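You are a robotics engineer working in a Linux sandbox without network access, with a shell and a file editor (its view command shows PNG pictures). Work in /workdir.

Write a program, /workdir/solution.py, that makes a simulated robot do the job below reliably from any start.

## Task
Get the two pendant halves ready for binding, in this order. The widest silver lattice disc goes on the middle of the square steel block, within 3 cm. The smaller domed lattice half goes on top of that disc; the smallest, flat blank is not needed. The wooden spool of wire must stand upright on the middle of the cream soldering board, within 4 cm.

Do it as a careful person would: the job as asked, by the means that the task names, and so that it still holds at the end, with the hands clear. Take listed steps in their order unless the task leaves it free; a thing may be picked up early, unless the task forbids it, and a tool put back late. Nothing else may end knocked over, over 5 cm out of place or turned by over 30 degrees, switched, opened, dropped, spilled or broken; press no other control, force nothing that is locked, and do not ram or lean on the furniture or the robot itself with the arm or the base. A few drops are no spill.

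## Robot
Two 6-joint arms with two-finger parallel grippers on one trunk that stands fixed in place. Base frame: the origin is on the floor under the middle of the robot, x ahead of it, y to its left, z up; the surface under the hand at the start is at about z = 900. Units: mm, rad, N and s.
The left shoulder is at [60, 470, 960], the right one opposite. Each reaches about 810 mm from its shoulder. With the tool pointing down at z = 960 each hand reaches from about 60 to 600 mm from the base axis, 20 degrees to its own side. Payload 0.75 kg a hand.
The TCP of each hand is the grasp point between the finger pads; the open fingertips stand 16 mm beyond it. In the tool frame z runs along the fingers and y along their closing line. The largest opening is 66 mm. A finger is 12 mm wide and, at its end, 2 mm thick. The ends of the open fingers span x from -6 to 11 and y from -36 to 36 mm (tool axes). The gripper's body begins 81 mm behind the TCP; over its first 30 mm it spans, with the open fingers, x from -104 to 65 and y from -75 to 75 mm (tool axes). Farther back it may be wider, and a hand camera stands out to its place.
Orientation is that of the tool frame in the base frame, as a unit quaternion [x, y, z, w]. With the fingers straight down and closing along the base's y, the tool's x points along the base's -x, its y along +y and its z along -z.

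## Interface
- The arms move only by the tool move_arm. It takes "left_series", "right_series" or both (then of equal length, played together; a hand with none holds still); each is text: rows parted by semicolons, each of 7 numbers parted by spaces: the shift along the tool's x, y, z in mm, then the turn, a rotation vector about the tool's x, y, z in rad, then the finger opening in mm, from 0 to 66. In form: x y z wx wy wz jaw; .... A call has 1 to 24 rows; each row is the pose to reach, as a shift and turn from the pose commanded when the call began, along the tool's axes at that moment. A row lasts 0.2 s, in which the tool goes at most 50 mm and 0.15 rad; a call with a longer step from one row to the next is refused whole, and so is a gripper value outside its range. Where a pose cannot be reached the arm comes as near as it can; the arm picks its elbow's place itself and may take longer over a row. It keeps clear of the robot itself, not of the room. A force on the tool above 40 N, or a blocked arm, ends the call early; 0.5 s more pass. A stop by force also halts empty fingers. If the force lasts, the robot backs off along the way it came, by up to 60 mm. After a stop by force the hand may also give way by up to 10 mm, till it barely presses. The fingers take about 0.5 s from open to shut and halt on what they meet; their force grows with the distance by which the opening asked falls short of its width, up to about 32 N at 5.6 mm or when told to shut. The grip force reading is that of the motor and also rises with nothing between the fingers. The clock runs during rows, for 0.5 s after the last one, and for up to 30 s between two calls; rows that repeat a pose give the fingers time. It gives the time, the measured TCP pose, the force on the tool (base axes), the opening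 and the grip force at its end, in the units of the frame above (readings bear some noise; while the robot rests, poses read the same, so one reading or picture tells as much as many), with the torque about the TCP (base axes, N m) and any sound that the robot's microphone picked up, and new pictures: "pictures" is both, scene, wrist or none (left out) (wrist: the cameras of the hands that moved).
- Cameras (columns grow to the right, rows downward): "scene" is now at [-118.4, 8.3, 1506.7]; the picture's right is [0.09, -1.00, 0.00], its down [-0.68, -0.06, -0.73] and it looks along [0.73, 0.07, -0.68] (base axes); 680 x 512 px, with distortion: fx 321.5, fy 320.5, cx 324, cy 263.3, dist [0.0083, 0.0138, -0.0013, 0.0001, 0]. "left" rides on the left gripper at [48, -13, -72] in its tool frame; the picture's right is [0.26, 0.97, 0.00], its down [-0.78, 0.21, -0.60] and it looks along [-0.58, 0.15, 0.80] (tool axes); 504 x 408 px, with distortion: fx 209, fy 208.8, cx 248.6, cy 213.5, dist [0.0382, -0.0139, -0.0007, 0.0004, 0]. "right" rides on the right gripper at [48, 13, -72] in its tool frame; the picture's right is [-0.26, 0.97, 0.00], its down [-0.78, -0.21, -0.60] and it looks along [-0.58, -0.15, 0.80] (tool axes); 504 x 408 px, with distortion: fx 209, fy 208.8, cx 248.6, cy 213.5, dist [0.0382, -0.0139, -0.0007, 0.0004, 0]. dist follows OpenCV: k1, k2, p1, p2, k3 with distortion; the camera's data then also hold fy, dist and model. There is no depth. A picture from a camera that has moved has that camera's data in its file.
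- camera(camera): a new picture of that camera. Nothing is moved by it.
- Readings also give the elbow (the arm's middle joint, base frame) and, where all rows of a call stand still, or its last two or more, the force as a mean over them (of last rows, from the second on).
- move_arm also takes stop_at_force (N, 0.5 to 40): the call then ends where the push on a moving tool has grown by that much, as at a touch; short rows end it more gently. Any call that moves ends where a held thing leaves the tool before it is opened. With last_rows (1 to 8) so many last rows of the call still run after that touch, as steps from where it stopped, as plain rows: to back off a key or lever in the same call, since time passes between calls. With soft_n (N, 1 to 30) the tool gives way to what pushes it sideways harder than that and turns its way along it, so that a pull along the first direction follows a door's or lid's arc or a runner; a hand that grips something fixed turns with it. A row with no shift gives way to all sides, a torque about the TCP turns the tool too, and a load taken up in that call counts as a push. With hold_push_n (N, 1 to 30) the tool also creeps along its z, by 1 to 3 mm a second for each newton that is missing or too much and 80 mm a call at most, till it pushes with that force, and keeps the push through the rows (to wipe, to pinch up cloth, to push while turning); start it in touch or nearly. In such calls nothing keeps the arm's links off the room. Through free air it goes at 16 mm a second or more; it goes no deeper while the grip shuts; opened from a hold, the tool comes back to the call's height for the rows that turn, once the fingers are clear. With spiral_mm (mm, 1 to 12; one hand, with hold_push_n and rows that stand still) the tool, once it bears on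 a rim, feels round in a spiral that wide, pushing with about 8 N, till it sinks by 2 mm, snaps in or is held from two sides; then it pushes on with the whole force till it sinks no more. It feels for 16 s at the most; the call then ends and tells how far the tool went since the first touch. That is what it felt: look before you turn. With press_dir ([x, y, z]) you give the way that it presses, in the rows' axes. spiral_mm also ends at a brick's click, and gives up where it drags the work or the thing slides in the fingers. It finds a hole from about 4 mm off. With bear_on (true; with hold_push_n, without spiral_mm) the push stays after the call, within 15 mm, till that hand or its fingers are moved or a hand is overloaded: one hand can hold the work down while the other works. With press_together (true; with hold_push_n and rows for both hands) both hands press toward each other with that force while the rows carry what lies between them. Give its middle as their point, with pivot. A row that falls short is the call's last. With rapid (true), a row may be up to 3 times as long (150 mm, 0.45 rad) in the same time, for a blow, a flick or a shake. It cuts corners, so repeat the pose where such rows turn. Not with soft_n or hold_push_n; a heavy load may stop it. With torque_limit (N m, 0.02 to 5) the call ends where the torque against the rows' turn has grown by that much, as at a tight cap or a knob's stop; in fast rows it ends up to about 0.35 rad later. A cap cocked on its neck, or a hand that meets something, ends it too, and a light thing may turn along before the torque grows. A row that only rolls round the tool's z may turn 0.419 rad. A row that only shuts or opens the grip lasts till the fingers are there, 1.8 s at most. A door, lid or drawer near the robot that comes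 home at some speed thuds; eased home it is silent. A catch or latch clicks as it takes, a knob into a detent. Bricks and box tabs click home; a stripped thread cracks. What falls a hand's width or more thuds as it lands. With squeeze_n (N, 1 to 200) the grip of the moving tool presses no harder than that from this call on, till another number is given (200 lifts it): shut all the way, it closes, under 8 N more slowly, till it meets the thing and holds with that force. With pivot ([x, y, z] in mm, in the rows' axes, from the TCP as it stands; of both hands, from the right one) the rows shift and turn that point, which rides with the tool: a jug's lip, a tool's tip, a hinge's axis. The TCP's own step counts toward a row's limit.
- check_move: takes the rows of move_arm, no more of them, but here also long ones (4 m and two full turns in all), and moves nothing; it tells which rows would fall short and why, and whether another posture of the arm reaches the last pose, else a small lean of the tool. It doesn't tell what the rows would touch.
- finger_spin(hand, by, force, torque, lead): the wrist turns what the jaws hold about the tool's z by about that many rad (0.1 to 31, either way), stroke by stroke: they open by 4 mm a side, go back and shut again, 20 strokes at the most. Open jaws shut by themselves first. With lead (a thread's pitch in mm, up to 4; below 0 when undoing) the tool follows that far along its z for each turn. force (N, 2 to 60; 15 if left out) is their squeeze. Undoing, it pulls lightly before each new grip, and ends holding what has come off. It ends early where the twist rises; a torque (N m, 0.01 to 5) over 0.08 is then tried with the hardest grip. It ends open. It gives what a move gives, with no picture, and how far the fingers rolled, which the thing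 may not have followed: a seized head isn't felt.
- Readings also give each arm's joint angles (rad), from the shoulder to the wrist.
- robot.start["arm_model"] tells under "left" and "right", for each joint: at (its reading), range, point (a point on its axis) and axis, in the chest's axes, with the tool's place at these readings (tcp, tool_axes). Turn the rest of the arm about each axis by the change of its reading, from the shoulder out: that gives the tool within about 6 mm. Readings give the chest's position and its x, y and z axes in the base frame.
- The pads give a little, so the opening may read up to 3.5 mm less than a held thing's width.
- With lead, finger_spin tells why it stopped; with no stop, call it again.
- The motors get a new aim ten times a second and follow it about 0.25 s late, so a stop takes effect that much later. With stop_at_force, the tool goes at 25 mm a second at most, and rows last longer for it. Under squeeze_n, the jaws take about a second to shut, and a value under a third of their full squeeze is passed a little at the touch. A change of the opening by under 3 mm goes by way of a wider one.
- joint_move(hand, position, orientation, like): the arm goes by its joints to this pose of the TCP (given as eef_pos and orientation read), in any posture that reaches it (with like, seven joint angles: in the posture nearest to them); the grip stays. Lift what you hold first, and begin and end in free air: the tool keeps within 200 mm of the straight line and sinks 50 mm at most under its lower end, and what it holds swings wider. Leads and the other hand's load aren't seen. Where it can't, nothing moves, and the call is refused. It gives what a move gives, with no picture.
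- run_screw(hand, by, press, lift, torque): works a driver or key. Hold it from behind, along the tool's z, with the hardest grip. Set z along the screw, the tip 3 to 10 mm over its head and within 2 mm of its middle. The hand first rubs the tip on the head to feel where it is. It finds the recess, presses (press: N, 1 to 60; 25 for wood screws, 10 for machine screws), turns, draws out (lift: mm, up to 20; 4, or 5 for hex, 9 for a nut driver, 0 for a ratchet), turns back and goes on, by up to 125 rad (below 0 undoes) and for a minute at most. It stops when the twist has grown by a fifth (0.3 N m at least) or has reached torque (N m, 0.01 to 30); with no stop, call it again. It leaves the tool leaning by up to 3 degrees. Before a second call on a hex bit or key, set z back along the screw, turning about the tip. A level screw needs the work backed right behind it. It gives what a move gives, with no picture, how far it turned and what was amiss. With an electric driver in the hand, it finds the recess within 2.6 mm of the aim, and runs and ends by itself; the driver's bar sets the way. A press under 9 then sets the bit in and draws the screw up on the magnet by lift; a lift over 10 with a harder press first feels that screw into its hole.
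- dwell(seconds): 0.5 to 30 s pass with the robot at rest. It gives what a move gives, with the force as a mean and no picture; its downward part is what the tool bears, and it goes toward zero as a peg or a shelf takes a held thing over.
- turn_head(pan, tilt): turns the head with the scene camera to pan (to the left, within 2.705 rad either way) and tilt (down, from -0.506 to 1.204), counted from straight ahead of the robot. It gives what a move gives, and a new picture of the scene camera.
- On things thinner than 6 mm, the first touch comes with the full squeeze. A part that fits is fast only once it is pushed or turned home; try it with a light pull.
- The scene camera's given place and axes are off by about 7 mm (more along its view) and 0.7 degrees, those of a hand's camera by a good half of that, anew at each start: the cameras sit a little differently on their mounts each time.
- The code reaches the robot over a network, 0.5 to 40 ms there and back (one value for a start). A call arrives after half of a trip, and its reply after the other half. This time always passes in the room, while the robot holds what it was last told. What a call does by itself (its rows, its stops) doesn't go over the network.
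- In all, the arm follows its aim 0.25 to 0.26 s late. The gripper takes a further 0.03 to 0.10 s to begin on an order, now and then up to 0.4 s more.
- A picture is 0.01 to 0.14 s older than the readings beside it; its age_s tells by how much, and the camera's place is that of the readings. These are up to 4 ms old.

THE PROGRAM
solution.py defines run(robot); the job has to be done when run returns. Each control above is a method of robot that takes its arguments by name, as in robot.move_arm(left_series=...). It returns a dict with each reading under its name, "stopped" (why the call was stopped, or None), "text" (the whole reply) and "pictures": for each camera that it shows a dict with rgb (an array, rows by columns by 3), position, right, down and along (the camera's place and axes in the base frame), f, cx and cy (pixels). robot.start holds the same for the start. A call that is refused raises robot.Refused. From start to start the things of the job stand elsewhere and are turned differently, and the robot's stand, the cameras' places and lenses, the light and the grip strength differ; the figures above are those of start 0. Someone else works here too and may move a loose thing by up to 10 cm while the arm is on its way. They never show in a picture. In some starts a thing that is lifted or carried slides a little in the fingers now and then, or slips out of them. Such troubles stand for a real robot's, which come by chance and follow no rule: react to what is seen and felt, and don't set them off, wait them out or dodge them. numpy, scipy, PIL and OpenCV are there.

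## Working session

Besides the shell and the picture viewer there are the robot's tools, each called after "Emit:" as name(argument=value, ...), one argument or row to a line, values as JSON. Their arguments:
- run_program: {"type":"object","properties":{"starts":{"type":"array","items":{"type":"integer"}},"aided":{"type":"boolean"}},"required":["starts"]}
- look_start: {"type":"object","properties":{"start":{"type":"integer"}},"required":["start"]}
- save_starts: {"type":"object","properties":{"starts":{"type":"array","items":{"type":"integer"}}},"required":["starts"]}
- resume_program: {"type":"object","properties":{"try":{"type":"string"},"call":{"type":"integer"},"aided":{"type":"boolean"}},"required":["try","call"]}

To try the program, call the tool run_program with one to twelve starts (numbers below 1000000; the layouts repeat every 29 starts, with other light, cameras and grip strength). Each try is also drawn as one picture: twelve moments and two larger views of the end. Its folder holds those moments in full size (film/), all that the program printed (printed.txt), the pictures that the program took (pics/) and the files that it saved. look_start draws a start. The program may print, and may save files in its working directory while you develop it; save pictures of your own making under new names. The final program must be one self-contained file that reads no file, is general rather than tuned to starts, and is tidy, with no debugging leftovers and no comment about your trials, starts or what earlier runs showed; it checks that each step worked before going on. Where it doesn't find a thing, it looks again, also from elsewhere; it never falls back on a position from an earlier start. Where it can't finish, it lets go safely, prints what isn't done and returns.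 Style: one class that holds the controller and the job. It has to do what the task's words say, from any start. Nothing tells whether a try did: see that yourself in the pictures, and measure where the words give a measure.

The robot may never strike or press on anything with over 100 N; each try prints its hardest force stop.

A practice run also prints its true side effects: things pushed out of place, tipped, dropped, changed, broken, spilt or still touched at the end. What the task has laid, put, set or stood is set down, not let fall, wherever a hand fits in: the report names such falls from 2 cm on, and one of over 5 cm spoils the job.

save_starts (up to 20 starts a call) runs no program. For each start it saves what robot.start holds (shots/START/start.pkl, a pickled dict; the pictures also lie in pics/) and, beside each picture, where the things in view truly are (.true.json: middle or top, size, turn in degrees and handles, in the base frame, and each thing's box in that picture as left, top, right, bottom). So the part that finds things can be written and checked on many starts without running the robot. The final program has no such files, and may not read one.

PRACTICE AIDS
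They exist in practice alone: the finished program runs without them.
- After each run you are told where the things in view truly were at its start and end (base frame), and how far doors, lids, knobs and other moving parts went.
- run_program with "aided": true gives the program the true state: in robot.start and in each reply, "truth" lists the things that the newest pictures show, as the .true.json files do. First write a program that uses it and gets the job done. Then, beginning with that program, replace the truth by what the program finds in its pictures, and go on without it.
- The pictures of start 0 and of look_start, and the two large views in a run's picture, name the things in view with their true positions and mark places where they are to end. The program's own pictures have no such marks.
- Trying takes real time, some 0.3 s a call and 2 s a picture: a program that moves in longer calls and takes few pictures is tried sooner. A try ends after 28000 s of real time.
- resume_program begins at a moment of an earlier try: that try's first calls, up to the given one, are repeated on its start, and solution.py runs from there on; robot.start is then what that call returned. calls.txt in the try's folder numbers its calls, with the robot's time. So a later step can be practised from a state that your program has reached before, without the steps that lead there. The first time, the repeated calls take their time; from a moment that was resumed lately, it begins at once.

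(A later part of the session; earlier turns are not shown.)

```bash
cd /workdir && cat src/50_control.py src/90_run.py
```

```text
class PendantJob:
    """The controller and the job. A step that cannot go on raises RuntimeError, and the bench is surveyed anew."""

    def __init__(self, robot):
        self.robot = robot
        self.reply = robot.start
        self.arms = {hand: make_arm(robot.start, hand) for hand in HANDS}
        self.command = {hand: self.pose(hand) for hand in HANDS}
        self.jaw = dict.fromkeys(HANDS, OPEN)
        self.parked = dict.fromkeys(HANDS, False)
        self.mounts = {}
        self.gazes = cycle(GAZES)
        self.gaze = next(self.gazes)
        self.scene = None
        self.offset = np.zeros(3)       # where the working hand finds things, less where the head sees them
        self.footward = np.zeros(3)     # which way the foot of a lying spool points, where that is known
        self.held = None
        self.examined = []
        self.other_rims = []            # a piece just found to be another one, which the next look passes over
        self.done = []
        for hand in HANDS:
            if hand in robot.start.get("pictures", {}):
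                self.hand_view(hand, robot.start)

    # ------------------------------------------------------------ readings

    def pose(self, hand):
        return (np.array(self.reply[hand + "_eef_pos"], float),
                Rotation.from_quat(self.reply[hand + "_orientation"]).as_matrix())

    def tip(self, hand):
        tcp, axes = self.pose(hand)
        return tcp + axes @ TIP

    def axes(self, hand):
        return self.pose(hand)[1]

    def gap(self, hand):
        return float(self.reply[hand + "_finger_gap"])

    def hand_view(self, hand, reply=None):
        """A new picture from a hand's camera, whose mount is calibrated on the open fingers."""
        view = make_view((reply or self.robot.camera(camera=hand))["pictures"][hand])
        tcp, axes = self.pose(hand)
        known = self.mounts.get(hand)
        if self.gap(hand) > OPEN - 2 and (known is None or known.contrast < 0.6):
            local = SimpleNamespace(**{**vars(view), "eye": axes.T @ (view.eye - tcp), "axes": axes.T @ view.axes})
            mount = calibrate_mount(local, self.gap(hand))
            if mount and (known is None or mount.contrast > known.contrast):
                known = self.mounts[hand] = mount
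        if known:
            view.eye, view.axes = tcp + axes @ known.eye, axes @ known.axes
        return view

    # -------------------------------------------------------------- motion

    def send(self, hand, poses, **options):
        """Play TCP poses as rows and keep track of the commanded pose.

        On a stretched arm the joints' friction alone can trip the force limit, so such a move is resumed once.
        """
        resume = True
        while poses:
            batch, poses = poses[:24], poses[24:]
            origin, frame = self.command[hand]
            rows = [(*(frame.T @ (tcp - origin)), *turn_vector(frame.T @ axes), self.jaw[hand]) for tcp, axes in batch]
            series = "; ".join(" ".join(f"{value:.5f}" for value in row) for row in rows)
            self.reply = self.robot.move_arm(**{hand + "_series": series}, **options)
            here, stop = self.pose(hand), self.reply["stopped"]
            self.command[hand] = here if stop else batch[-1]
            if stop:
                span = length(shoulder_to_wrist(self.arms[hand], self.tip(hand), here[1]))
                if not (resume and "force" in stop and span > SPAN[1] - 40):
                    raise RuntimeError(stop)
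                resume, poses = False, steps([here] + batch[nearest(batch, here):] + poses, 10.0, 0.1)
            elif "out of reach" in self.reply["text"]:
                way = steps([(origin, frame)] + batch, 1.0, 0.005)
                self.command[hand] = way[nearest(way, here)]
                raise RuntimeError(f"a pose was out of the {hand} hand's reach")

    def follow(self, hand, waypoints, stride=32.0):
        """Take the tip through (place, axes) waypoints, leading each joint by what its friction will cost."""
        arm = self.arms[hand]
        angles = inverse(arm, *self.pose(hand), np.array(self.reply[hand + "_joint angles"], float)[arm.live])
        backward, onward = trail(arm, self.tip(hand))
        lead = np.clip(inverse(arm, *self.command[hand], angles) - angles, backward - 0.02, onward + 0.015)
        commands = [self.command[hand]]
        for tip, axes in steps([(self.tip(hand), self.axes(hand))] + waypoints, stride, 0.11):
            wanted = inverse(arm, within_reach(arm, tip, axes) - axes @ TIP, axes, angles)
            run = wanted - angles
            backward, onward = trail(arm, tip)
            needed = np.where(run > 0, onward, backward)
            rate = np.where((needed - lead) * run > 0, 6.0, 0.15) * np.abs(run)
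            lead = lead + np.clip(needed - lead, -rate, rate)
            angles = wanted
            commands.append(forward(arm, angles + lead)[:2])
        self.send(hand, steps(commands, 48.0, 0.145))

    def reach(self, hand, tip, axes, stride=12.0, within=4.0):
        """Go straight to a pose, and correct what the readings say is still missing."""
        tip = within_reach(self.arms[hand], tip, axes)
        for _ in range(3):
            if length(self.tip(hand) - tip) < within and length(self.axes(hand) - axes) < 0.03:
                break
            self.follow(hand, [(tip, axes)], stride)

    def nudge(self, hand, shift):
        tcp, axes = self.command[hand]
        self.send(hand, steps([(tcp, axes), (tcp + shift, axes)], 4.0, 0.1))

    def set_jaw(self, hand, opening, **options):
        self.jaw[hand] = opening
        self.send(hand, [self.command[hand]] * 3, **options)

    def sink(self, hand, goal, beyond=0.0):
        """Lower the tip in small steps onto the goal, or this far beyond it. True if it came to bear on something.

        The tip bears when it stays behind the command; above the goal that may just be the joints' friction.
        """
        slack, sliding = 0.0, False
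        for _ in range(60):
            before = self.tip(hand)
            error = goal - before
            if error[2] > beyond - 0.6:
                break
            drop = float(np.clip(abs(error[2]) - 3, 1.5, 4.0 if error[2] < 0 else 2.5))
            self.nudge(hand, at_height(np.clip(0.6 * error, -4, 4) * (slack == 0), -drop))
            followed = before[2] - self.tip(hand)[2] > 0.4 * drop
            slack, sliding = 0.0 if followed else slack + drop, sliding or followed
            if self.reply[hand + "_force"][2] > BEARING or slack > (5 if sliding and error[2] > -4 else 22):
                self.nudge(hand, min(slack + 2, 7) * UP)
                return True
        return False

    def rest_pose(self, hand, outward):
        """A high pose near the shoulder, turned outward by this angle."""
        arm = self.arms[hand]
        heading = outward * np.sign(arm.shoulder[1])
        return at_height(arm.shoulder + 290 * ahead(heading), BENCH + 225), attitude(heading, 0)

    def look_down_on(self, hand, place, heading):
        """Bring an empty hand over a place, above everything on the bench, and take as steep a picture as it can."""
        for lean in np.arange(0.1, 1.2, 0.05):
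            axes = attitude(heading, lean)
            tip = at_height(place - (TRAVEL_HEIGHT - place[2]) * np.tan(lean) * ahead(heading), TRAVEL_HEIGHT)
            if comfortable(self.arms[hand], tip, axes, 32 - 20 * lean):
                break
        else:
            raise RuntimeError(f"the {hand} hand cannot look at {place[:2].round()}")
        here = self.tip(hand)
        if self.parked[hand]:
            way = [self.rest_pose(hand, 0.3), self.rest_pose(hand, -0.4)]
        else:
            way = [(at_height(here, max(here[2], TRAVEL_HEIGHT)), self.axes(hand))]
        self.parked[hand], self.jaw[hand] = False, OPEN
        self.follow(hand, way + [(tip, axes)])
        return self.hand_view(hand)

    def park(self, hand):
        if not self.parked[hand]:
            here = self.tip(hand)
            if here[2] < TRAVEL_HEIGHT - 15:
                self.follow(hand, [(at_height(here, TRAVEL_HEIGHT), self.axes(hand))], 20.0)
            self.jaw[hand] = OPEN
            self.follow(hand, [self.rest_pose(hand, outward) for outward in (-0.4, 0.3, 1.0)])
            self.parked[hand] = True

    # ------------------------------------------------------------ surveying

    def survey(self):
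        """Look at the bench with both hands out of the way, and take back steps that no longer hold."""
        for hand in HANDS:
            self.park(hand)
        self.reply = self.robot.turn_head(pan=self.gaze[0], tilt=self.gaze[1])
        self.scene = read_scene(make_view(self.reply["pictures"]["scene"]))
        for name, slab in self.scene.slabs.items():
            if slab.seen < 0.6:
                self.look_elsewhere(name)
        for name in self.done:
            slab, tolerance = STEPS[name]
            middle = self.scene.slabs[slab].centre
            if all(thing.lying or length(thing.foot - middle) > tolerance + 10 for thing in self.candidates(name)):
                print(f"The {name} is no longer on the middle of the {slab}.")
                self.done = self.done[:self.done.index(name)]
                break

    def look_elsewhere(self, name):
        self.gaze = next(self.gazes)
        raise RuntimeError(f"the {name} is not in view")

    def candidates(self, name):
        return self.scene.spools if name == "spool" else self.scene.lattices

    def likeliest(self, name):
        """The candidate to examine next: one known to be the thing, else one that was examined least."""
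        def order(thing):
            kinds = [seen.kind for seen in self.examined
                     if seen.lying == thing.lying and length(seen.foot - thing.foot) < 12]
            return -1 if kinds[-1:] == [name] else len(kinds), not thing.clear, thing.rank

        if not self.candidates(name):
            self.look_elsewhere(name)
        return min(self.candidates(name), key=order)

    def obstacles(self, thing, over=None):
        """The posts of everything but the thing itself, and but what lies at or under the place `over`."""
        slabs = [slab for slab in self.scene.slabs.values() if over is None or inset(slab, over) < 0]
        loose = [other for other in self.scene.spools + self.scene.lattices
                 if other.clear and length(other.foot - thing.foot) > 30
                 and (over is None or length(other.foot - over) > 25)]
        return np.vstack([thing.others] + [other.posts for other in slabs + loose])

    def plan(self, name, thing):
        """A grip that takes the thing to its slab or, where no hand can, to a free place where another hand can."""
        def grip_for(source, target):
            return plan_grip(self.arms, name, source, target,
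                             self.obstacles(thing, source), self.obstacles(thing, target))

        if thing.lying:
            return plan_lying_grip(self.arms, thing, self.footward, self.obstacles(thing, thing.foot))
        middle = self.scene.slabs[STEPS[name][0]].centre
        places = sorted(free_places(self.obstacles(thing)), key=lambda place: length(place - middle))
        relays = (grip_for(thing.foot, place) for place in places[:40] if grip_for(place, middle))
        return grip_for(thing.foot, middle) or next(filter(None, relays), None)

    # ------------------------------------------------------------- handling

    def level(self, grip, tilt):
        """Axes of the grip, trimmed by the tilt that level things appear to have: the hand's own error."""
        grip.roll, pitch = np.clip((turn(-UP * grip.heading) @ [*tilt, 0])[:2], -0.12, 0.12)
        if self.held is None:
            grip.lean = min(grip.lean, (1.18 if grip.name == "spool" else 0.95) - pitch)
        return attitude(grip.heading, grip.lean, grip.roll)

    def examine_half(self, grip, thing):
        """What kind of lattice piece a candidate is, by two near looks, and its rim."""
        hand, axes = grip.hand, attitude(grip.heading, grip.lean)
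        view = self.look_down_on(hand, thing.foot, grip.heading)
        steep = find_rim(view, thing.foot + 5 * UP, 50, but=self.other_rims)
        self.other_rims = []
        if steep.seen < 0.4:
            return None, steep
        self.follow(hand, [(steep.centre + rise * UP, axes) for rise in (70, 38)], 20.0)
        slant = find_rim(self.hand_view(hand), steep.centre, 18, steep.tilt)
        depth, agreement = bowl_depth(steep, slant)
        if slant.seen < 0.4 or agreement < 0.3:
            return None, slant
        slant.upturned = depth < 0
        kind = min(DEPTHS, key=lambda name: abs(DEPTHS[name] - abs(depth)))
        if kind != grip.name:
            self.other_rims = [steep.centre]
        return kind, slant

    def examine_spool(self, grip, thing):
        """Whether a candidate is the spool, by two near looks, and its outline."""
        hand, axes = grip.hand, attitude(grip.heading, grip.lean)
        spool = find_spool(self.look_down_on(hand, thing.foot + 25 * UP, grip.heading), thing.foot, 54, thing.lying)
        if spool.real:
            eye = axes @ (EYE - TIP)
            if thing.lying:
                tip = at_height(spool.centre - 85 * ahead(grip.heading) - eye, spool.centre[2] + 55)
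            else:
                tip = at_height(spool.centre - 45 * axes[:, 2], spool.centre[2] + 105 - eye[2])
            self.follow(hand, [(tip, axes)], 20.0)
            spool = find_spool(self.hand_view(hand), spool.centre, 20, thing.lying)
        return "spool" if spool.real else None, spool

    def surround_half(self, grip, rim):
        """Bring the fingertips down on both sides of a rim; gives the foot of the piece."""
        hand, axes = grip.hand, self.level(grip, rim.tilt)
        height = 0.7 if rim.upturned else HEIGHTS[grip.name] - 0.7
        self.jaw[hand] = grip.opening
        self.reach(hand, rim.centre + 12 * UP, axes, 8.0)
        rim = find_rim(self.hand_view(hand), rim.centre, 10, rim.tilt, 0.01, 6.0)
        if rim.seen < 0.4:
            raise RuntimeError(f"the {grip.name} is no longer under the hand")
        foot = rim.centre - height * UP
        self.sink(hand, foot + max(height - 5.0, 0.4) * UP)
        if length(self.tip(hand) - foot) > 7:
            raise RuntimeError(f"the fingers did not get down around the {grip.name}")
        return foot

    def surround_spool(self, grip, spool):
        """Slide the fingers along both sides of the spool; gives its foot."""
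        hand, axes = grip.hand, self.level(grip, spool.tilt)
        tip = spool.centre + turn([*spool.tilt, 0]) @ UP * SPOOL_GRIP + axes @ (TIP - PAD)
        self.reach(hand, tip - 38 * axes[:, 2], axes)
        self.reach(hand, tip, axes, 8.0, 3.0)
        return spool.centre

    def surround_lying_spool(self, grip, spool):
        """Settle where a lying spool goes and bring the fingers down beside it; gives the point it will rest on."""
        hand, axes, middle = grip.hand, attitude(grip.heading, grip.lean), spool.centre + SPOOL_RADIUS * UP
        if not plan_raising(self.arms[hand], grip, spool.centre, spool.hole, self.obstacles(grip.thing)):
            raise RuntimeError("there is no room to stand the spool up")
        self.footward = ahead(grip.last_heading) * (0 if grip.tumble else 1 if spool.hole else -1)
        tip = middle + axes @ (TIP - PAD) + 2 * UP
        self.follow(hand, [(tip + 45 * UP, axes)], 16.0)
        self.reach(hand, tip + 25 * UP, axes, 8.0)
        self.sink(hand, tip)
        if length(self.tip(hand) - tip) > 7:
            raise RuntimeError("the fingers did not get down around the spool")
        return middle + SPOOL_HEIGHT / 2 * ahead(grip.heading) if grip.tumble else spool.centre

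    def check_hold(self):
        grip = self.held
        width = 2 * SPOOL_RADIUS - 2 if grip.name == "spool" else 2 * RIM_RADIUS
        if abs(self.gap(grip.hand) - width) > 5:
            raise RuntimeError(f"the fingers, {self.gap(grip.hand):.0f} mm apart, do not hold the {grip.name}")

    def grasp(self, grip, foot):
        self.held = grip
        grip.origin, grip.origin_axes = self.tip(grip.hand), self.axes(grip.hand)
        grip.foot = grip.origin_axes.T @ (foot - grip.origin) * [1, 0, 1]
        self.set_jaw(grip.hand, 0.0, squeeze_n=SQUEEZE)
        self.check_hold()

    def carry(self, foot, axes):
        """Take the held thing, low over the bench and around what stands there, till its foot is at a place."""
        grip = self.held
        hand = grip.hand
        load = grip.foot + ring(RIM_RADIUS, 0, 12)[0] @ axes
        floor = BENCH + self.offset[2] + MARGIN
        way = plan_carry(self.arms[hand], (self.tip(hand), self.axes(hand)), (foot - axes @ grip.foot, axes),
                         np.vstack([load, hand_points(self.gap(hand))]), floor,
                         self.obstacles(grip.thing) + np.insert(self.offset, 2, 0))
        self.reach(hand, *way[0], 10.0, 5.0)
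        self.check_hold()
        self.follow(hand, way[1:], 16.0)
        self.reach(hand, *way[-1], 10.0, 6.0)
        self.check_hold()

    def hover(self, foot, axes):
        self.reach(self.held.hand, foot - axes @ self.held.foot, axes)
        self.check_hold()

    def sight_goal(self):
        """Carry the held thing to its slab and find there, with the hand's camera, where its foot is to go."""
        grip = self.held
        name = STEPS[grip.name][0]
        back = (80 if name == "board" else 32) * ahead(grip.heading)
        middle = grip.target + self.offset
        self.carry(middle - back + MARGIN * UP, attitude(grip.heading, grip.lean, grip.roll))
        for _ in range(3):
            slab = find_slab(self.hand_view(grip.hand), name, middle, 120, True)
            moved = length(slab.centre - middle)
            if slab.seen > 0.45 and moved < 45:
                break
            if slab.seen > 0.35:
                middle = at_height(slab.centre, middle[2])
            else:
                back = back + 25 * ahead(grip.heading)
            self.carry(middle - back + MARGIN * UP, attitude(grip.heading, grip.lean, grip.roll))
        else:
            raise RuntimeError(f"the {name} is not where it was seen")
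        axes = self.level(grip, slab.tilt)
        if grip.name != "dome":
            return slab.centre, axes
        self.hover(slab.centre + 38 * UP, axes)
        disc = find_rim(self.hand_view(grip.hand), slab.centre + 4 * UP, 20, slab.tilt, 0.01, 4.0)
        if disc.seen < 0.4:
            raise RuntimeError("the disc does not show on the block")
        return at_height(disc.centre, slab.centre[2] + 1.3), axes

    def set_down(self, foot, axes):
        """Lower the held thing till it bears, let go and lift the fingers off it."""
        grip = self.held
        self.hover(foot + MARGIN * UP, axes)
        if not self.sink(grip.hand, foot - axes @ grip.foot, 30.0):
            raise RuntimeError(f"nothing bears the {grip.name} where it is to go")
        self.check_hold()
        self.release()

    def release(self):
        grip, self.held = self.held, None
        hand, axes = grip.hand, self.axes(grip.hand)
        self.set_jaw(hand, grip.opening)
        away = 15 * UP - 45 * axes[:, 2] if grip.name == "spool" else 40 * UP
        self.reach(hand, self.tip(hand) + away, axes, 10.0, 8.0)

    def recover(self):
        """After a trouble, put back what is still held."""
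        grip = self.held
        if grip and self.gap(grip.hand) > 20:
            if length((self.tip(grip.hand) - grip.origin)[:2]) > 10:
                self.carry(grip.origin + grip.origin_axes @ grip.foot + MARGIN * UP, grip.origin_axes)
            self.sink(grip.hand, grip.origin, 25.0)
            self.release()
        self.held = None

    # -------------------------------------------------------------- the job

    def confirm(self, grip, goal):
        """Look at what was set down: it has to be where it was put, and that near the middle of its slab."""
        slab_name, tolerance = STEPS[grip.name]
        view = self.look_down_on(grip.hand, goal, grip.heading)
        slab = find_slab(view, slab_name, goal, 40, True)
        if grip.name == "spool":
            found = find_spool(view, goal, 30)
            there = found.real
        else:
            found = find_rim(view, at_height(goal, slab.centre[2] + 6), 16, slab.tilt, 0.01, 4.0)
            there = found.seen > 0.3
        off = length((found.centre - slab.centre)[:2])
        if not there or slab.seen < 0.4 or off > tolerance:
            raise RuntimeError(f"the {grip.name} does not show on the middle of the {slab_name}")
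        print(f"The {grip.name} is {off:.0f} mm from the middle of the {slab_name}.")
        self.done.append(grip.name)

    def pick_up(self, name):
        thing = self.likeliest(name)
        thing.others = other_things(self.scene, thing)
        self.examined.append(thing)
        grip = self.plan(name, thing)
        if not grip:
            raise RuntimeError(f"no hand can take the {name} from {thing.foot[:2].round()} to its place")
        grip.thing = thing
        thing.kind, outline = (self.examine_spool if name == "spool" else self.examine_half)(grip, thing)
        if thing.kind != name:
            self.gaze = next(self.gazes)
            raise RuntimeError(f"looking for the {name} at {thing.foot[:2].round()} showed {thing.kind or 'nothing'}")
        if name == "spool":
            self.examined += [other for other in self.scene.spools if length(other.foot - thing.foot) > 60]
            foot = (self.surround_lying_spool if thing.lying else self.surround_spool)(grip, outline)
        else:
            foot = self.surround_half(grip, outline)
        self.offset = np.clip((outline.centre if thing.lying else foot) - thing.foot, [-35, -35, -12], [35, 35, 12])
        self.grasp(grip, foot)

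    def put_down(self):
        grip = self.held
        grip.heading, grip.lean = grip.last_heading, grip.lean - grip.tumble
        if grip.target[2] == BENCH:
            goal, axes = grip.target + self.offset, attitude(grip.heading, grip.lean, grip.roll)
            self.carry(goal + MARGIN * UP, axes)
            self.set_down(goal, axes)
        else:
            goal, axes = self.sight_goal()
            self.set_down(goal, axes)
            self.confirm(grip, goal)

    def attempt(self, action):
        try:
            return action()
        except (RuntimeError, self.robot.Refused) as trouble:
            print(f"Trouble: {trouble}.")

    def advance(self):
        """One round of work; True once the survey shows the whole job done."""
        self.survey()
        if len(self.done) == len(STEPS):
            return True
        self.pick_up(list(STEPS)[len(self.done)])
        self.put_down()
        return False

    def run(self):
        for _ in range(ROUNDS):
            if self.attempt(self.advance):
                print("The job is done.")
                return
            self.attempt(self.recover)
            if self.held:
                self.attempt(lambda: self.sink(self.held.hand, self.tip(self.held.hand) - 60 * UP))
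                self.attempt(self.release)
        self.attempt(self.survey)
        print("Not done: " + (", ".join(f"placing the {name}" for name in STEPS if name not in self.done) or "nothing"))


def run(robot):
    PendantJob(robot).run()
```

```bash
cd /workdir && cat src/15_fingers.py src/18_outline.py src/20_rim.py src/22_slab.py src/24_spool.py src/30_scene.py
```

```text
# -------------------------------------------------------------- fingertips

def find_fingertip(view, outline):
    """Pixel of a finger's near corner, and the contrast of its outline; view and outline are in the tool frame."""
    corners = project(view, outline)
    inside = corners.mean(0)
    bright = blur(np.log(view.rgb.max(-1) + 25), 0.7)
    shifts = level_grid([0, 0], 30, 0.5, 0)[..., :2]
    edges = []
    for a, b in zip(corners[:-1], corners[1:]):
        normal = np.array([b[1] - a[1], a[0] - b[0]]) / length(b - a)
        normal *= 1.2 * np.sign(normal @ (a - inside))
        steps = [pick_pixels(bright, shifts + point + normal) - pick_pixels(bright, shifts + point - normal)
                 for point in np.linspace(a, b, 14)[1:-1]]
        edges.append(np.sqrt(np.maximum(steps, 0)).mean(0))
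    score = np.mean(edges, 0) + np.min(edges, 0)
    i, j = np.unravel_index(score.argmax(), score.shape)
    return corners[1] + shifts[i, j], float(np.min(edges, 0)[i, j])


def calibrate_mount(view, gap):
    """Camera pose in the tool frame that puts the fingertips where the picture shows them, or None."""
    outlines = [(FINGER_OUTLINE + [0, gap / 2, 0]) * [1, side, 1] for side in (-1, 1)]
    pixels, contrasts = zip(*(find_fingertip(view, outline) for outline in outlines))
    corners = [outline[1] for outline in outlines]
    sight = (TIP - view.eye) / length(TIP - view.eye)

    def moved(change):
        return SimpleNamespace(eye=view.eye + change[:3], axes=turn(sight * change[3]) @ view.axes,
                               lens=view.lens, dist=view.dist, contrast=min(contrasts))

    change = least_squares(lambda trial: (project(moved(trial), corners) - pixels).ravel(), np.zeros(4)).x
    if min(contrasts) < 0.3 or length(change[:3]) > 16 or abs(change[3]) > 0.04:
        return None
    return moved(change)


# ---------------------------------------------------------------- outlines

def make_search(view, centre, half, step, margin):
    """A level grid of places, and a probe that averages an image over points around each of them."""
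    places = level_grid(centre, half, step, centre[2])
    rows, columns = places.shape[:2]
    margin = step * np.ceil(margin / step + 1)
    levels = {}

    def probe(image, points):
        total = np.zeros((rows, columns), np.float32)
        for x, y, z in points:
            key = id(image), round(z)
            if key not in levels:
                levels[key] = sample(view, image, level_grid(centre, np.add(half, margin), step, centre[2] + key[1]))
            i, j = round((margin + x) / step), round((margin + y) / step)
            total += levels[key][i:i + rows, j:j + columns]
        return total / len(points)

    return places, probe


def peaks(score, places, count=1, apart=30.0):
    """The best (score, place) pairs, some way apart."""
    score, found = score.copy(), []
    for _ in range(count):
        index = np.unravel_index(score.argmax(), score.shape)
        found.append((float(score[index]), places[index]))
        score[np.linalg.norm(places - places[index], axis=-1) < apart] = -np.inf
    return found


def fit_outline(view, image, shape, pose, spreads, reaches, order, clear):
    """Shift, tilt and turn a shape (points and tangents) onto the steps (order 1) or ridges (order 2) near it.

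    The pose is x, y, z, two tilts and the yaw; spreads tell how far each may be from the one given.
    """
    points, tangents = shape
    first = pose = np.array(pose, float)

    def pixels_at(trial, model=points):
        return project(view, trial[:3] + model @ (turn([trial[3], trial[4], 0]) @ turn(UP * trial[5])).T)

    for reach in reaches:
        pixels = pixels_at(pose)
        along = pixels_at(pose, points + tangents) - pixels
        normals = np.c_[-along[:, 1], along[:, 0]] / (np.linalg.norm(along, axis=1)[:, None] + 1e-9)
        inside = np.all((pixels > reach + 2) & (pixels < np.array(image.shape[1::-1]) - reach - 3), axis=1)
        offsets = np.arange(-reach - 4, reach + 4.01, 0.2)
        profile = pick_pixels(image, pixels[:, None] + normals[:, None] * offsets[None, :, None])
        edge = -ndimage.gaussian_filter(profile, (0.6, 5.0), order=(0, order), mode="nearest")[:, 20:-20]
        found = pixels + normals * offsets[20:-20][edge.argmax(1)][:, None]
        weight = np.clip(edge.max(1) * 5 ** order / clear, 0, 1) * inside

        def misses(trial):
            return np.clip(((pixels_at(trial) - found) * normals).sum(1), -99, 99)

        pose = least_squares(lambda trial: np.r_[misses(trial) * weight, (trial - first) / spreads], pose,
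                             loss=forgiving(len(points), reach / 5), x_scale=[1, 1, 1, 0.03, 0.03, 0.03],
                             max_nfev=15).x
    seen = float(np.mean((np.abs(misses(pose)) < 0.3 * reaches[-1]) & (weight > 0.5)))
    return SimpleNamespace(centre=pose[:3], tilt=pose[3:5], yaw=pose[5], seen=seen, view=view, image=image,
                           pixels=pixels_at(pose))


def forgiving(count, scale):
    """A loss that lets the first count residuals be outliers and keeps the others quadratic."""
    def loss(squares):
        softness = np.where(np.arange(len(squares)) < count, scale ** 2, 1e6)
        ratio = 1 + squares / softness
        return np.array([softness * np.log(ratio), 1 / ratio, np.zeros(len(squares))])
    return loss


def ring(radius, z=0.0, count=96):
    return radius * circle(count) + z * UP, np.cross(UP, circle(count)) / 10


# ---------------------------------------------------------- lattice pieces

def wire_images(view, guess, half):
    """Two images in which silver wire stands out from what it lies on: one to search in and one to fit to."""
    ground = float(np.percentile(greyness(sample(view, view.rgb, level_grid(guess, max(half, 25), 3, guess[2]))), 30))
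    if ground < 0.75:
        return (np.minimum(greyness(blur(view.rgb, 0.6)), 1.0),
                0.5 * (view.rgb[..., 1] + view.rgb[..., 2]) - ground * view.rgb[..., 0])
    grey = blur(view.rgb.mean(-1), 0.5)
    contrast = np.abs(grey - cv2.medianBlur(grey.astype(np.uint8), 11))
    return np.minimum(contrast / 25, 1.0), np.minimum(contrast, 40)


def find_rim(view, guess, half, tilt=(0.0, 0.0), tilt_spread=0.1, rise=14.0, but=()):
    """Centre and tilt of the lattice rim that shows best near the guess, and the share of it that is seen."""
    coarse, fine = wire_images(view, guess, half)
    places, probe = make_search(view, guess, half, 1.0, 28)
    rim = circle(48) @ turn([*tilt, 0]).T
    barred = sum(np.linalg.norm((places - place)[..., :2], axis=-1) < 15 for place in but)
    best = []
    for z in np.arange(-rise, rise + 1, 2.0):
        on, outside, inside = (probe(coarse, (RIM_RADIUS + offset) * rim + z * UP) for offset in (0, 3, -3))
        best += peaks(on - 0.85 * outside - 0.15 * inside - barred, places + z * UP)
    centre = max(best, key=lambda peak: peak[0])[1]
    return fit_outline(view, fine, ring(RIM_RADIUS), [*centre, *tilt, 0],
                       [50, 50, 50, tilt_spread, tilt_spread, 1e-3], (4, 3, 2, 2), 2, 2.0)


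def bowl_depth(steep, slant):
    """Depth of a lattice below its rim at which two views of it agree best, and how well they do."""
    flat = level_grid([0, 0], 20, 0.4, 0)
    share = (flat ** 2).sum(-1) / RIM_RADIUS ** 2
    tilt = turn([*slant.tilt, 0])
    depths = np.arange(-10, 10.1, 0.25)
    agreement = []
    for depth in depths:
        surface = (flat - UP * (depth * (1 - share))[..., None]) @ tilt.T
        patterns = []
        for rim in (steep, slant):
            patch = sample(rim.view, rim.image, rim.centre + surface)
            detail = blur(patch, 1.2) - blur(patch, 6)
            patterns.append((detail / np.sqrt(blur(detail ** 2, 10) + 1))[share < 0.6])
        agreement.append(np.corrcoef(*patterns)[0, 1])
    best = int(np.argmax(np.nan_to_num(agreement)))
    return depths[best], agreement[best]


# --------------------------------------------------------- block and board

def grey_image(view):
    """About 0.4 on grey or cream, -0.4 on the red bench and 0 where it is too dark to tell."""
    rgb = blur(view.rgb, 0.6)
    return np.clip(np.log(greyness(rgb) / 0.68), -0.5, 0.4) * np.clip((rgb.max(-1) - 15) / 30, 0, 1)


def slab_shape(name, yaw, eye, count):
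    """The outline of a slab from an eye's place relative to it. The block's sides mirror the bench."""
    side, height = SLABS[name]
    points, tangents = [], []
    for outward in circle(4):
        faces_eye = (turn(UP * yaw) @ outward) @ eye > side / 2
        drop = height if name == "board" and faces_eye else 0.0
        along = np.cross(UP, outward)
        points += [side * (outward / 2 + share * along) - drop * UP for share in np.linspace(-0.44, 0.44, count)]
        tangents += [along] * count
    return np.array(points), np.array(tangents)


def find_slab(view, name, guess, half, near):
    """The middle of a slab's top and its yaw. Only a near view tells its height too."""
    image = grey_image(view)
    if near and name == "board":    # it may overhang the grey floor, from which only its brightness tells it
        green = blur(view.rgb[..., 1], 0.6) + 15
        bench = np.median(green[image <= np.percentile(image, 10)])
        image = (image + np.clip(np.log(green / (1.4 * bench)), -0.4, 0.5)) / 2
    places, probe = make_search(view, guess, half, 2.5, SLABS[name][0] * 0.75 + 8)
    best = (-np.inf, guess, 0.0)
    for yaw in np.arange(0, np.pi / 2, np.pi / 30):
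        points, tangents = (part @ turn(UP * yaw).T for part in slab_shape(name, yaw, view.eye - guess, 8))
        outward = np.cross(tangents, UP) * np.resize([4.0, 8.0], len(points))[:, None]
        for rise in (-12, -8, -4, 0, 4, 8, 12) if near else (-25, 0, 25):
            score = probe(image, points - outward + rise * UP) - probe(image, points + outward + rise * UP)
            index = np.unravel_index(score.argmax(), score.shape)
            if score[index] > best[0]:
                best = (score[index], places[index] + rise * UP, yaw)
    score, centre, yaw = best
    spreads, reaches = ([20, 20, 8, 0.02, 0.02, 1], (12, 8, 5, 5)) if near else ([50, 50, 50, 1e-3, 1e-3, 1], (4, 3))
    slab = fit_outline(view, image, slab_shape(name, yaw, view.eye - centre, 24), [*centre, 0, 0, yaw],
                       spreads, reaches, 1, 0.07)
    if not near:
        slab.centre = along_sight(view, slab.centre, guess[2])
    slab.side, slab.score = SLABS[name][0], score
    return slab


# ------------------------------------------------------------------- spool

def log_colours(view):
    """Redness, yellowness and brightness, as logarithms so that a colour cast only offsets them."""
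    red, green, blue = np.moveaxis(np.log(blur(view.rgb, 0.6) + 12), -1, 0)
    return red - green, green - blue, (red + green) / 2


def standing_marks(toward):
    """Points, from the foot, at which a standing spool shows a wooden round with a hole, over grey wire."""
    top, across = SPOOL_HEIGHT * UP, np.cross(UP, toward)
    wire = np.array([12 * toward + side * across + z * UP for side in (-8, 0, 8) for z in (14, 24, 34)])
    return SimpleNamespace(wood=top + 10 * circle(12), around=top + 26 * circle(24), dark=top[None], wire=wire,
                           across=across, axis=UP, middle=top / 2)


def lying_marks(axis):
    """Points, from the ground under its middle, at which a lying spool shows two lit rims with wire between."""
    middle, across, rim = SPOOL_RADIUS * UP, np.cross(UP, axis), (SPOOL_HEIGHT - FLANGE) / 2
    arc = np.array([np.sin(angle) * across + np.cos(angle) * UP for angle in np.linspace(-0.55, 0.55, 6)])
    wood = middle + np.vstack([shift * axis + SPOOL_RADIUS * arc for shift in (-rim, rim)])
    wire = middle + np.vstack([shift * axis + (SPOOL_RADIUS - 3) * arc for shift in (-10, 0, 10)])
    around = middle + np.vstack([np.linspace(-rim * axis, rim * axis, 12) + side * across for side in (-27, 27)])
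    return SimpleNamespace(wood=wood, around=around, dark=wire, wire=wire, across=across, axis=axis, middle=middle)


def search_spool(view, guess, half, lying, rises=(0.0,), count=1):
    """The best (score, foot, marks) for the spool; clear ones score over 1.5."""
    redness, yellowness, brightness = log_colours(view)
    glint = blur(np.abs(brightness - blur(brightness, 5 * view.lens[0, 0] / length(view.eye - guess))), 1.0)
    places, probe = make_search(view, guess, half, 2.0, 50)
    toward = at_height(view.eye - guess, 0) / length((view.eye - guess)[:2])
    shapes = [lying_marks(axis) for axis in circle(36)[:18]] if lying else [standing_marks(toward)]

    def hue(points):
        return probe(redness, points) + 1j * probe(yellowness, points)

    found = []
    for marks, rise in product(shapes, rises):
        wood, around, dark, wire = (points + rise * UP for points in (marks.wood, marks.around, marks.dark, marks.wire))
        quarters = np.array([hue(part) for part in np.split(wood, 4)])
        face, body = quarters.mean(0), hue(wire)
        unlike = np.sort([np.abs(hue(part) - face) for part in np.split(around, 8)], 0)
        beside = np.minimum(*(probe(glint, wire + side * 34 * marks.across) for side in (-1, 1)))
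        signs = [2.2 - np.abs(quarters - WOOD_HUE).max(0) / 0.13,
                 unlike[1:4].mean(0) / 0.1,
                 (face - body).imag / 0.07,
                 2.5 - np.abs(body) / 0.2,
                 (probe(glint, wire) - beside) / 0.09,
                 (probe(brightness, wood) - probe(brightness, dark)) / 0.15]
        score = np.min(signs, 0) + 0.25 * np.minimum(signs, 2.0).mean(0)
        found += [(*peak, marks) for peak in peaks(score, places + rise * UP, count)]
    best = []
    for option in sorted(found, key=lambda option: -option[0]):
        if all(length(option[1] - other[1]) > 30 for other in best):
            best.append(option)
    return best[:count]


def find_spool(view, guess, half, lying=False):
    """The spool's foot, from its flanges' outlines in a near view, and the axis to the end that faces the eye."""
    score, foot, marks = search_spool(view, guess, half, lying, (-16, -8, 0, 8, 16))[0]
    redness, yellowness, brightness = log_colours(view)
    face = [sample(view, image, (foot + marks.wood)[None]).mean() for image in (redness, yellowness)]
    wood = -np.minimum(np.hypot(redness - face[0], 2 * np.minimum(yellowness - face[1], 0)), 0.4)
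    sight = view.eye - foot - marks.middle
    axis = marks.axis * np.sign(marks.axis @ sight)
    frame = np.array([marks.across, np.cross(axis, marks.across), axis])
    rim, tangents = (part @ frame for part in ring(SPOOL_RADIUS, 0, 64))
    near, end = rim @ sight > 0, axis * SPOOL_HEIGHT / 2
    shape = (marks.middle + np.vstack([rim + end - np.outer(near, FLANGE * axis), rim[near] - end]),
             np.vstack([tangents, tangents[near]]))
    spool = fit_outline(view, wood, shape, [*foot, 0, 0, 0], [20, 20, 20, 0.02, 0.02, 0.2 if lying else 1e-3],
                        (8, 6, 4, 3), 1, 0.02)
    frame = frame @ turn(UP * spool.yaw).T
    end = sample(view, brightness, spool.centre + marks.middle + level_grid([0, 0], 9, 1.0, SPOOL_HEIGHT / 2) @ frame)
    spool.score, spool.axis = score, frame[2]
    spool.dip = np.median(end) - blur(end, 1.2)[5:-5, 5:-5].min()
    spool.hole = spool.dip > 0.6
    spool.real = score > 1.1 and spool.seen > 0.45 and abs(spool.centre[2] - guess[2]) < 22
    return spool


# --------------------------------------------------------------- the scene

def covered(view, things):
    """The pixels in which these things show."""
    mask = np.zeros(view.rgb.shape[:2], np.uint8)
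    for x, y, radius, top in (post for thing in things for post in thing.posts):
        corners = np.vstack([ring(radius + 4, z, 12)[0] for z in (BENCH, top)]) + [x, y, 0]
        cv2.fillConvexPoly(mask, cv2.convexHull(project(view, corners).round().astype(np.int32)), 1)
    return mask > 0


def sectors(probe, image, radius):
    return np.sort([probe(image, part) for part in np.split(radius * circle(24), 8)], 0)


def lattices_on_bench(view, known):
    """The (score, foot) of small grey rounds that lie free on the bench; clear ones score over 1."""
    grey = grey_image(view)
    grey[known] = np.median(sample(view, grey, level_grid(MIDDLE, EXTENT, 10.0, BENCH)))
    places, probe = make_search(view, MIDDLE + 3 * UP, EXTENT, 2.0, 40)
    around = sectors(probe, grey, 27)[4:].mean(0) / 2 + sectors(probe, grey, 39)[4:].mean(0) / 2
    return peaks((sectors(probe, grey, 13)[:4].mean(0) - around) / 0.3, places - 3 * UP, 6)


def lattices_on_slab(view, slab, known):
    """The (score, foot) of small patterned rounds on a slab's plain top; clear ones score over 1."""
    places = level_grid(slab.centre, 0.75 * slab.side, 2.0, slab.centre[2])
    top = ((inset(slab, places) > 9) & (sample(view, np.float32(known), places) == 0)).astype(np.float32)
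    brightness = sample(view, log_colours(view)[2], places)
    pattern = np.abs(brightness - blur(brightness * top, 2.5) / (blur(top, 2.5) + 1e-6))
    round_patch = np.float32(np.linalg.norm(level_grid([0, 0], 20, 2.0, 0), axis=-1) <= 20)
    score = cv2.filter2D(np.minimum(pattern, 0.12) * top, -1, round_patch / round_patch.sum()) / 0.035
    return peaks(score, places, 2, 36.0)


def other_things(scene, wanted):
    """Posts as tall as the picture allows, wherever it shows something that is not bench, known or wanted."""
    view, known = scene.view, scene.known | covered(scene.view, [wanted])
    redness = blur(log_colours(view)[0], 0.8)
    thing = ((ndimage.grey_closing(blur(redness, 2), 51) - redness > 0.22) & ~known).astype(np.uint8)
    thing = cv2.morphologyEx(thing, cv2.MORPH_OPEN, np.ones((3, 3), np.uint8))
    feet = level_grid(MIDDLE, EXTENT, 10.0, BENCH)
    heights = 10.0 * np.cumprod([sample(view, thing, feet + z * UP) for z in range(5, 60, 10)], 0).sum(0)
    return np.c_[feet[heights > 0][:, :2], np.full((heights > 0).sum(), 5.0), BENCH + heights[heights > 0]]


def shine(view, foot):
    """How brightly a lattice piece mirrors the lamp: the shallow disc does so least and the flat blank most."""
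    patch = sample(view, view.rgb, level_grid(foot, 11, 2.0, foot[2] + 3))
    return float(np.log(patch.mean() + 1) + 4 * np.log(greyness(patch)).mean())


def spools_in_scene(view, slabs):
    """What may be the spool. Hand tools look much like a lying one, so that is never clear from afar."""
    spools = []
    for lying, height in ((False, SPOOL_HEIGHT), (True, 2 * SPOOL_RADIUS)):
        for score, foot, marks in search_spool(view, MIDDLE, EXTENT, lying, count=3):
            for slab in slabs:
                raised = along_sight(view, foot + height * UP, slab.centre[2] + height)
                if inset(slab, raised) > 0:
                    foot = raised - height * UP
            posts = np.vstack([round_post(foot + end * lying * marks.axis, SPOOL_RADIUS, height) for end in (-12, 12)])
            if score > 1.0:
                spools.append(SimpleNamespace(kind=None, foot=foot, lying=lying, axis=marks.axis, posts=posts,
                                              clear=score > 1.5 and not lying, rank=-score))
    return spools


def read_scene(view):
    """What the head's camera shows: the slabs, and what may be the spool or a lattice piece."""
    slabs = {name: find_slab(view, name, MIDDLE + height * UP, EXTENT, False) for name, (_, height) in SLABS.items()}
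    for slab in slabs.values():
        slab.posts = slab_posts(slab)
    spools = spools_in_scene(view, slabs.values())
    behind_spool = covered(view, [spool for spool in spools if spool.clear])
    known = behind_spool | covered(view, slabs.values())
    found = lattices_on_bench(view, known)
    for slab in slabs.values():
        found += lattices_on_slab(view, slab, behind_spool)
    lattices = [SimpleNamespace(kind=None, foot=foot, lying=False, clear=score > 1,
                                rank=shine(view, foot) + max(length(foot[:2]) - 650, 0) / 150,
                                posts=round_post(foot, RIM_RADIUS + 1, HEIGHTS["dome"]))
                for score, foot in found if score > 0.6]
    known |= covered(view, [lattice for lattice in lattices if lattice.clear])
    return SimpleNamespace(view=view, slabs=slabs, spools=spools, lattices=lattices, known=known)
```

```bash
cd /workdir && cat build.sh dev2.py hook_drop.py; cat show.py | head -80; cat t29.py; cat brief.sh; cat edit1.py
```

```text
#!/bin/bash
cd /workdir; cat src/*.py "$@" > solution.py; python3 check.py


import pickle, traceback, inspect, builtins
np.set_printoptions(precision=1,suppress=True,linewidth=200)
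DBG=[]
def dbg(*a): DBG.append(' '.join(str(x) for x in a))
def print(*a): dbg('PRINT',*a); builtins.print(*a)
NAMES={'disc':'part-formed pendant half','dome':'finished pendant half','spool':'binding wire spool','block':'steel bench block','board':'soldering board'}
class Rec:
    def __init__(s,robot):
        s.r=robot; s.start=robot.start; s.Refused=robot.Refused; s.log=[('start',{},robot.start)]; s.T={}; s.job=None; s.upd(robot.start)
    def upd(s,r):
        for th in r.get('truth') or []:
            if 'centre' in th and 'size' in th:
                old=s.T.get(th['name']); s.T[th['name']]=th
                if old and 'ring' not in th['name'].split() and (length(np.array(old['centre'])-th['centre'])>2.5 or abs(old.get('tilt',0)-th.get('tilt',0))>2): dbg('      T',th['name'][:9],th['centre'],th.get('tilt'))
    def __getattr__(s,n):
        def f(**kw):
            st=[fr.function for fr in inspect.stack(0)[1:8] if fr.function not in('send','attempt','run','advance','hand_view','pick_up','put_down','<lambda>','w')]
            tag='/'.join(st[:3][::-1]); r=getattr(s.r,n)(**kw)
            if n=='move_arm':
                h='left' if 'left_series' in kw else 'right'; R=Rotation.from_quat(r[h+'_orientation']).as_matrix()
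                dbg(' ',len(s.log),tag,h[0],np.array(r[h+'_eef_pos'])+R@TIP,'F',r[h+'_force'],r[h+'_finger_gap'])
            s.upd(r)
            s.log.append((n+':'+tag,dict(kw=kw,reply=s.job.reply if n=='camera' else None,cmd=dict(s.job.command),T=dict(s.T)),r)); return r
        return f
def spy(name,show):
    g=globals()[name]
    def w(*a,**k):
        r=g(*a,**k); dbg('   *',name,show(r)); return r
    globals()[name]=w
def run(robot):
    DBG.clear(); R=Rec(robot); j=R.job=PendantJob(R)
    fit=lambda r:f'{r.centre} tilt {np.degrees(r.tilt)} seen {r.seen:.2f} score {getattr(r,"score",0):.2f}'+(f' dip {r.dip:.2f} {r.axis}' if hasattr(r,'dip') else '')
    for n in('find_rim','find_slab','find_spool'): spy(n,fit)
    spy('bowl_depth',lambda r:f'{r[0]} {r[1]:.2f}'); spy('calibrate_mount',lambda r:r and f'{r.eye} {r.contrast:.2f}')
    spy('plan_grip',lambda g:g and f'{g.name} {g.hand} cost - lean {g.lean:.2f} head {g.heading:.2f} {g.last_heading:.2f}')
    spy('plan_lying_grip',lambda g:g and f'{g.hand} lean {g.lean:.2f} head {g.heading:.2f}')
    spy('plan_carry',lambda w:f'top {max(p[2] for p,_ in w):.0f} first {w[0][0]} mid {w[len(w)//2][0]} end {w[-1][0]}')
    spy('read_scene',lambda S:' '.join(f'{"Y" if t.lying else k}{t.foot.astype(int)}{"+" if t.clear else "-"}{t.rank:.1f}' for k,T in(('S',S.spools),('L',S.lattices)) for t in T))
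    hv=j.hand_view
    def hand_view(h,reply=None):
        v=hv(h,reply); R.log[-1][1]['cam']=(v.eye,v.axes); dbg(' ',len(R.log)-1,'picture'); return v
    j.hand_view=hand_view
    try:
        globals().get('hook',lambda *a:None)(j,R); j.run()
    except Exception: dbg(traceback.format_exc()); builtins.print(traceback.format_exc()[-300:])
    finally: pickle.dump(R.log,open('log.pkl','wb')); open('debug.txt','w').write('\n'.join(DBG)+'\n')
def hook(j,R):
    STEPS.pop('spool',None)
    T=[t['top'] for t in R.start['truth'] if t['name']=='steel bench block' and 'top' in t][0]
    mode=int(T[0]+T[1])%6
    who,back=[('dome',32),('dome',52),('dome',18),('disc',52),('dome',26),('disc',46)][mode]
    down=j.set_down
    def dropped(goal,axes):
        g=j.held
        if g.name!=who: return down(goal,axes)
        j.set_down=down; print('mode',who,back)
        j.hover(goal-back*ahead(g.heading)+22*UP,axes); j.set_jaw(g.hand,56.0); j.held=None
        raise RuntimeError('dropped')
    j.set_down=dropped
    globals()['ROUNDS']=8
from lib import *
import functools
def rundir(run):
    run=str(run)
    if ':' in run:
        a,b=run.split(':'); return f'/workdir/runs/{int(a):03d}_start{b}'
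    return sorted(glob.glob(f'/workdir/runs/{int(run):03d}_*'))[0]
def runs(n): return [f'{n}:{s}' for s in sorted(int(d.split('start')[-1]) for d in glob.glob(f'/workdir/runs/{int(n):03d}_*'))]
@functools.lru_cache(None)
def loadlog(run): return pickle.load(open(rundir(run)+'/log.pkl','rb'))
def pics(L,pat):
    for i,(tag,x,r) in enumerate(L):
        if any(tag.endswith(p) or p==str(i) for p in pat.split(',')):
            for c,p in (r.get('pictures') or {}).items():
                v=make_view(p)
                if 'cam' in x: v.eye,v.axes=x['cam']
                v.tag=tag; v.i=i; v.cam=c; v.T=x.get('T'); v.reply=x.get('reply'); v.truth=r.get('truth'); v.x=x
                yield v
def bgr(v): return np.ascontiguousarray(v.rgb[...,::-1].astype(np.uint8))
def expand(a): return [q for r in a.split(',') for q in ([r] if ':' in r else runs(r))]
if __name__=='__main__':
    V=[(r,v) for r in expand(sys.argv[1]) for v in pics(loadlog(r),sys.argv[2])]
    sheet([bgr(v) if v.cam=='scene' else bgr(v)[:300] for r,v in V],int(sys.argv[3]),'v/a.png',float(sys.argv[4]),labels=[f'{r} {v.i} {v.tag.split(":")[-1]}' for r,v in V])
NAMES={'disc':'part-formed pendant half','dome':'finished pendant half','spool':'binding wire spool','die':'medium doming die','blank':'pendant blank','block':'steel bench block','board':'soldering board'}
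def tpos(things,k):
    for t in things:
        if t['name']==NAMES[k] and 'centre' in t: return np.array(t['centre'])
    for t in things:
        if t['name']==NAMES[k] and 'top' in t: return np.array(t['top'])
def surveys(rs=None):
    for r in rs or runs(5)+runs(6):
        v=next(pics(loadlog(r),'survey')); v.name=r; yield v
def starts(n=40):
    import json
    for s in range(n):
        v=make_view(pickle.load(open(f'shots/{s}/start.pkl','rb'))['pictures']['scene']); v.truth=json.load(open(f'shots/{s}/pics/000_scene.true.json'))['things']; v.name=f's{s}'; yield v
def dots(im,px,col=(0,255,0),k=1):
    for p in px: cv2.circle(im,(int(round(p[0]*k+(k-1)/2)),int(round(p[1]*k+(k-1)/2))),1,col,-1)
    return im
def allsurveys(rs=None):
    for r in rs or runs(5)+runs(6):
        V=list(pics(loadlog(r),'survey'))
        for v in ([V[0],V[-1]] if len(V)>2 else V[:1]): v.name=f'{r}.{v.i}'; yield v
def crop(v,p,r=16,k=4):
    u,w=project(v,p).round().astype(int); im=cv2.copyMakeBorder(bgr(v),r,r,r,r,0)[w:w+2*r,u:u+2*r]; return cv2.resize(im,None,fx=k,fy=k,interpolation=cv2.INTER_CUBIC)
from show import *
ims=[];lab=[]
for r,who in (('12:13','dome'),('12:24','dome'),('12:7','dome'),('12:25','disc'),('12:26','dome'),('12:27','dome')):
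    L=loadlog(r); k=[i for i,(t,x,_) in enumerate(L) if 'dropped' in t][-1]
    V=[v for v in pics(L,'examine_half/look_down_on') if v.i>k]
    for v in V:
        t=v.T[NAMES[who]]; p=np.array(t['centre'])
        if length((v.eye-p)[:2])<130: break
    s=find_rim(v,p,50); print(r,v.i,p,t['tilt'],s.centre,np.degrees(s.tilt),round(s.seen,2))
    ims.append(crop(v,p,56,3)); lab.append(f'{r} {v.i}')
sheet(ims,3,'v/a.png',1.0,labels=lab)
#!/bin/bash
# brief.sh run start from to
awk -v a=$3 -v b=$4 '{ if ($1 ~ /^[0-9]+$/) n=$1; if (n>=a && n<=b) print }' runs/$(printf %03d $1)_start$2/debug.txt | grep -v -e "park/" -e "picture" -e "tilt \[-\?0\. *-\?0\.\]" -e "tilt \[ 0\. -0\.\]" -e calibrate -e plan_carry | sed 's/  */ /g; s/\/follow//; s/\/nudge//; s/\.[0-9]\([], ]\)/\1/g; s/surround_//; s/\[ /[/g' | cut -c1-${5:-130}
import re
def sub(path,old,new,cnt=1):
    s=open(path).read(); assert s.count(old)>=1,(path,old[:60]); assert cnt==0 or s.count(old)==cnt,(path,old[:60],s.count(old)); open(path,'w').write(s.replace(old,new))
def func(path,name,new):
    """replace def name (top-level or method) by new text"""
    s=open(path).read(); m=re.search(r'^( *)def %s\(.*?(?=^\1(?:def |# ---)|^\S|\Z)'%name if False else r'^( *)def %s\('%name,s,re.M); ind=m[1]
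    lines=s[m.start():].split('\n'); n=1
    while n<len(lines) and (lines[n]=='' or lines[n].startswith(ind+' ')): n+=1
    while lines[n-1]=='': n-=1
    open(path,'w').write(s[:m.start()]+new.strip('\n')+'\n'+'\n'.join(lines[n:]))
```

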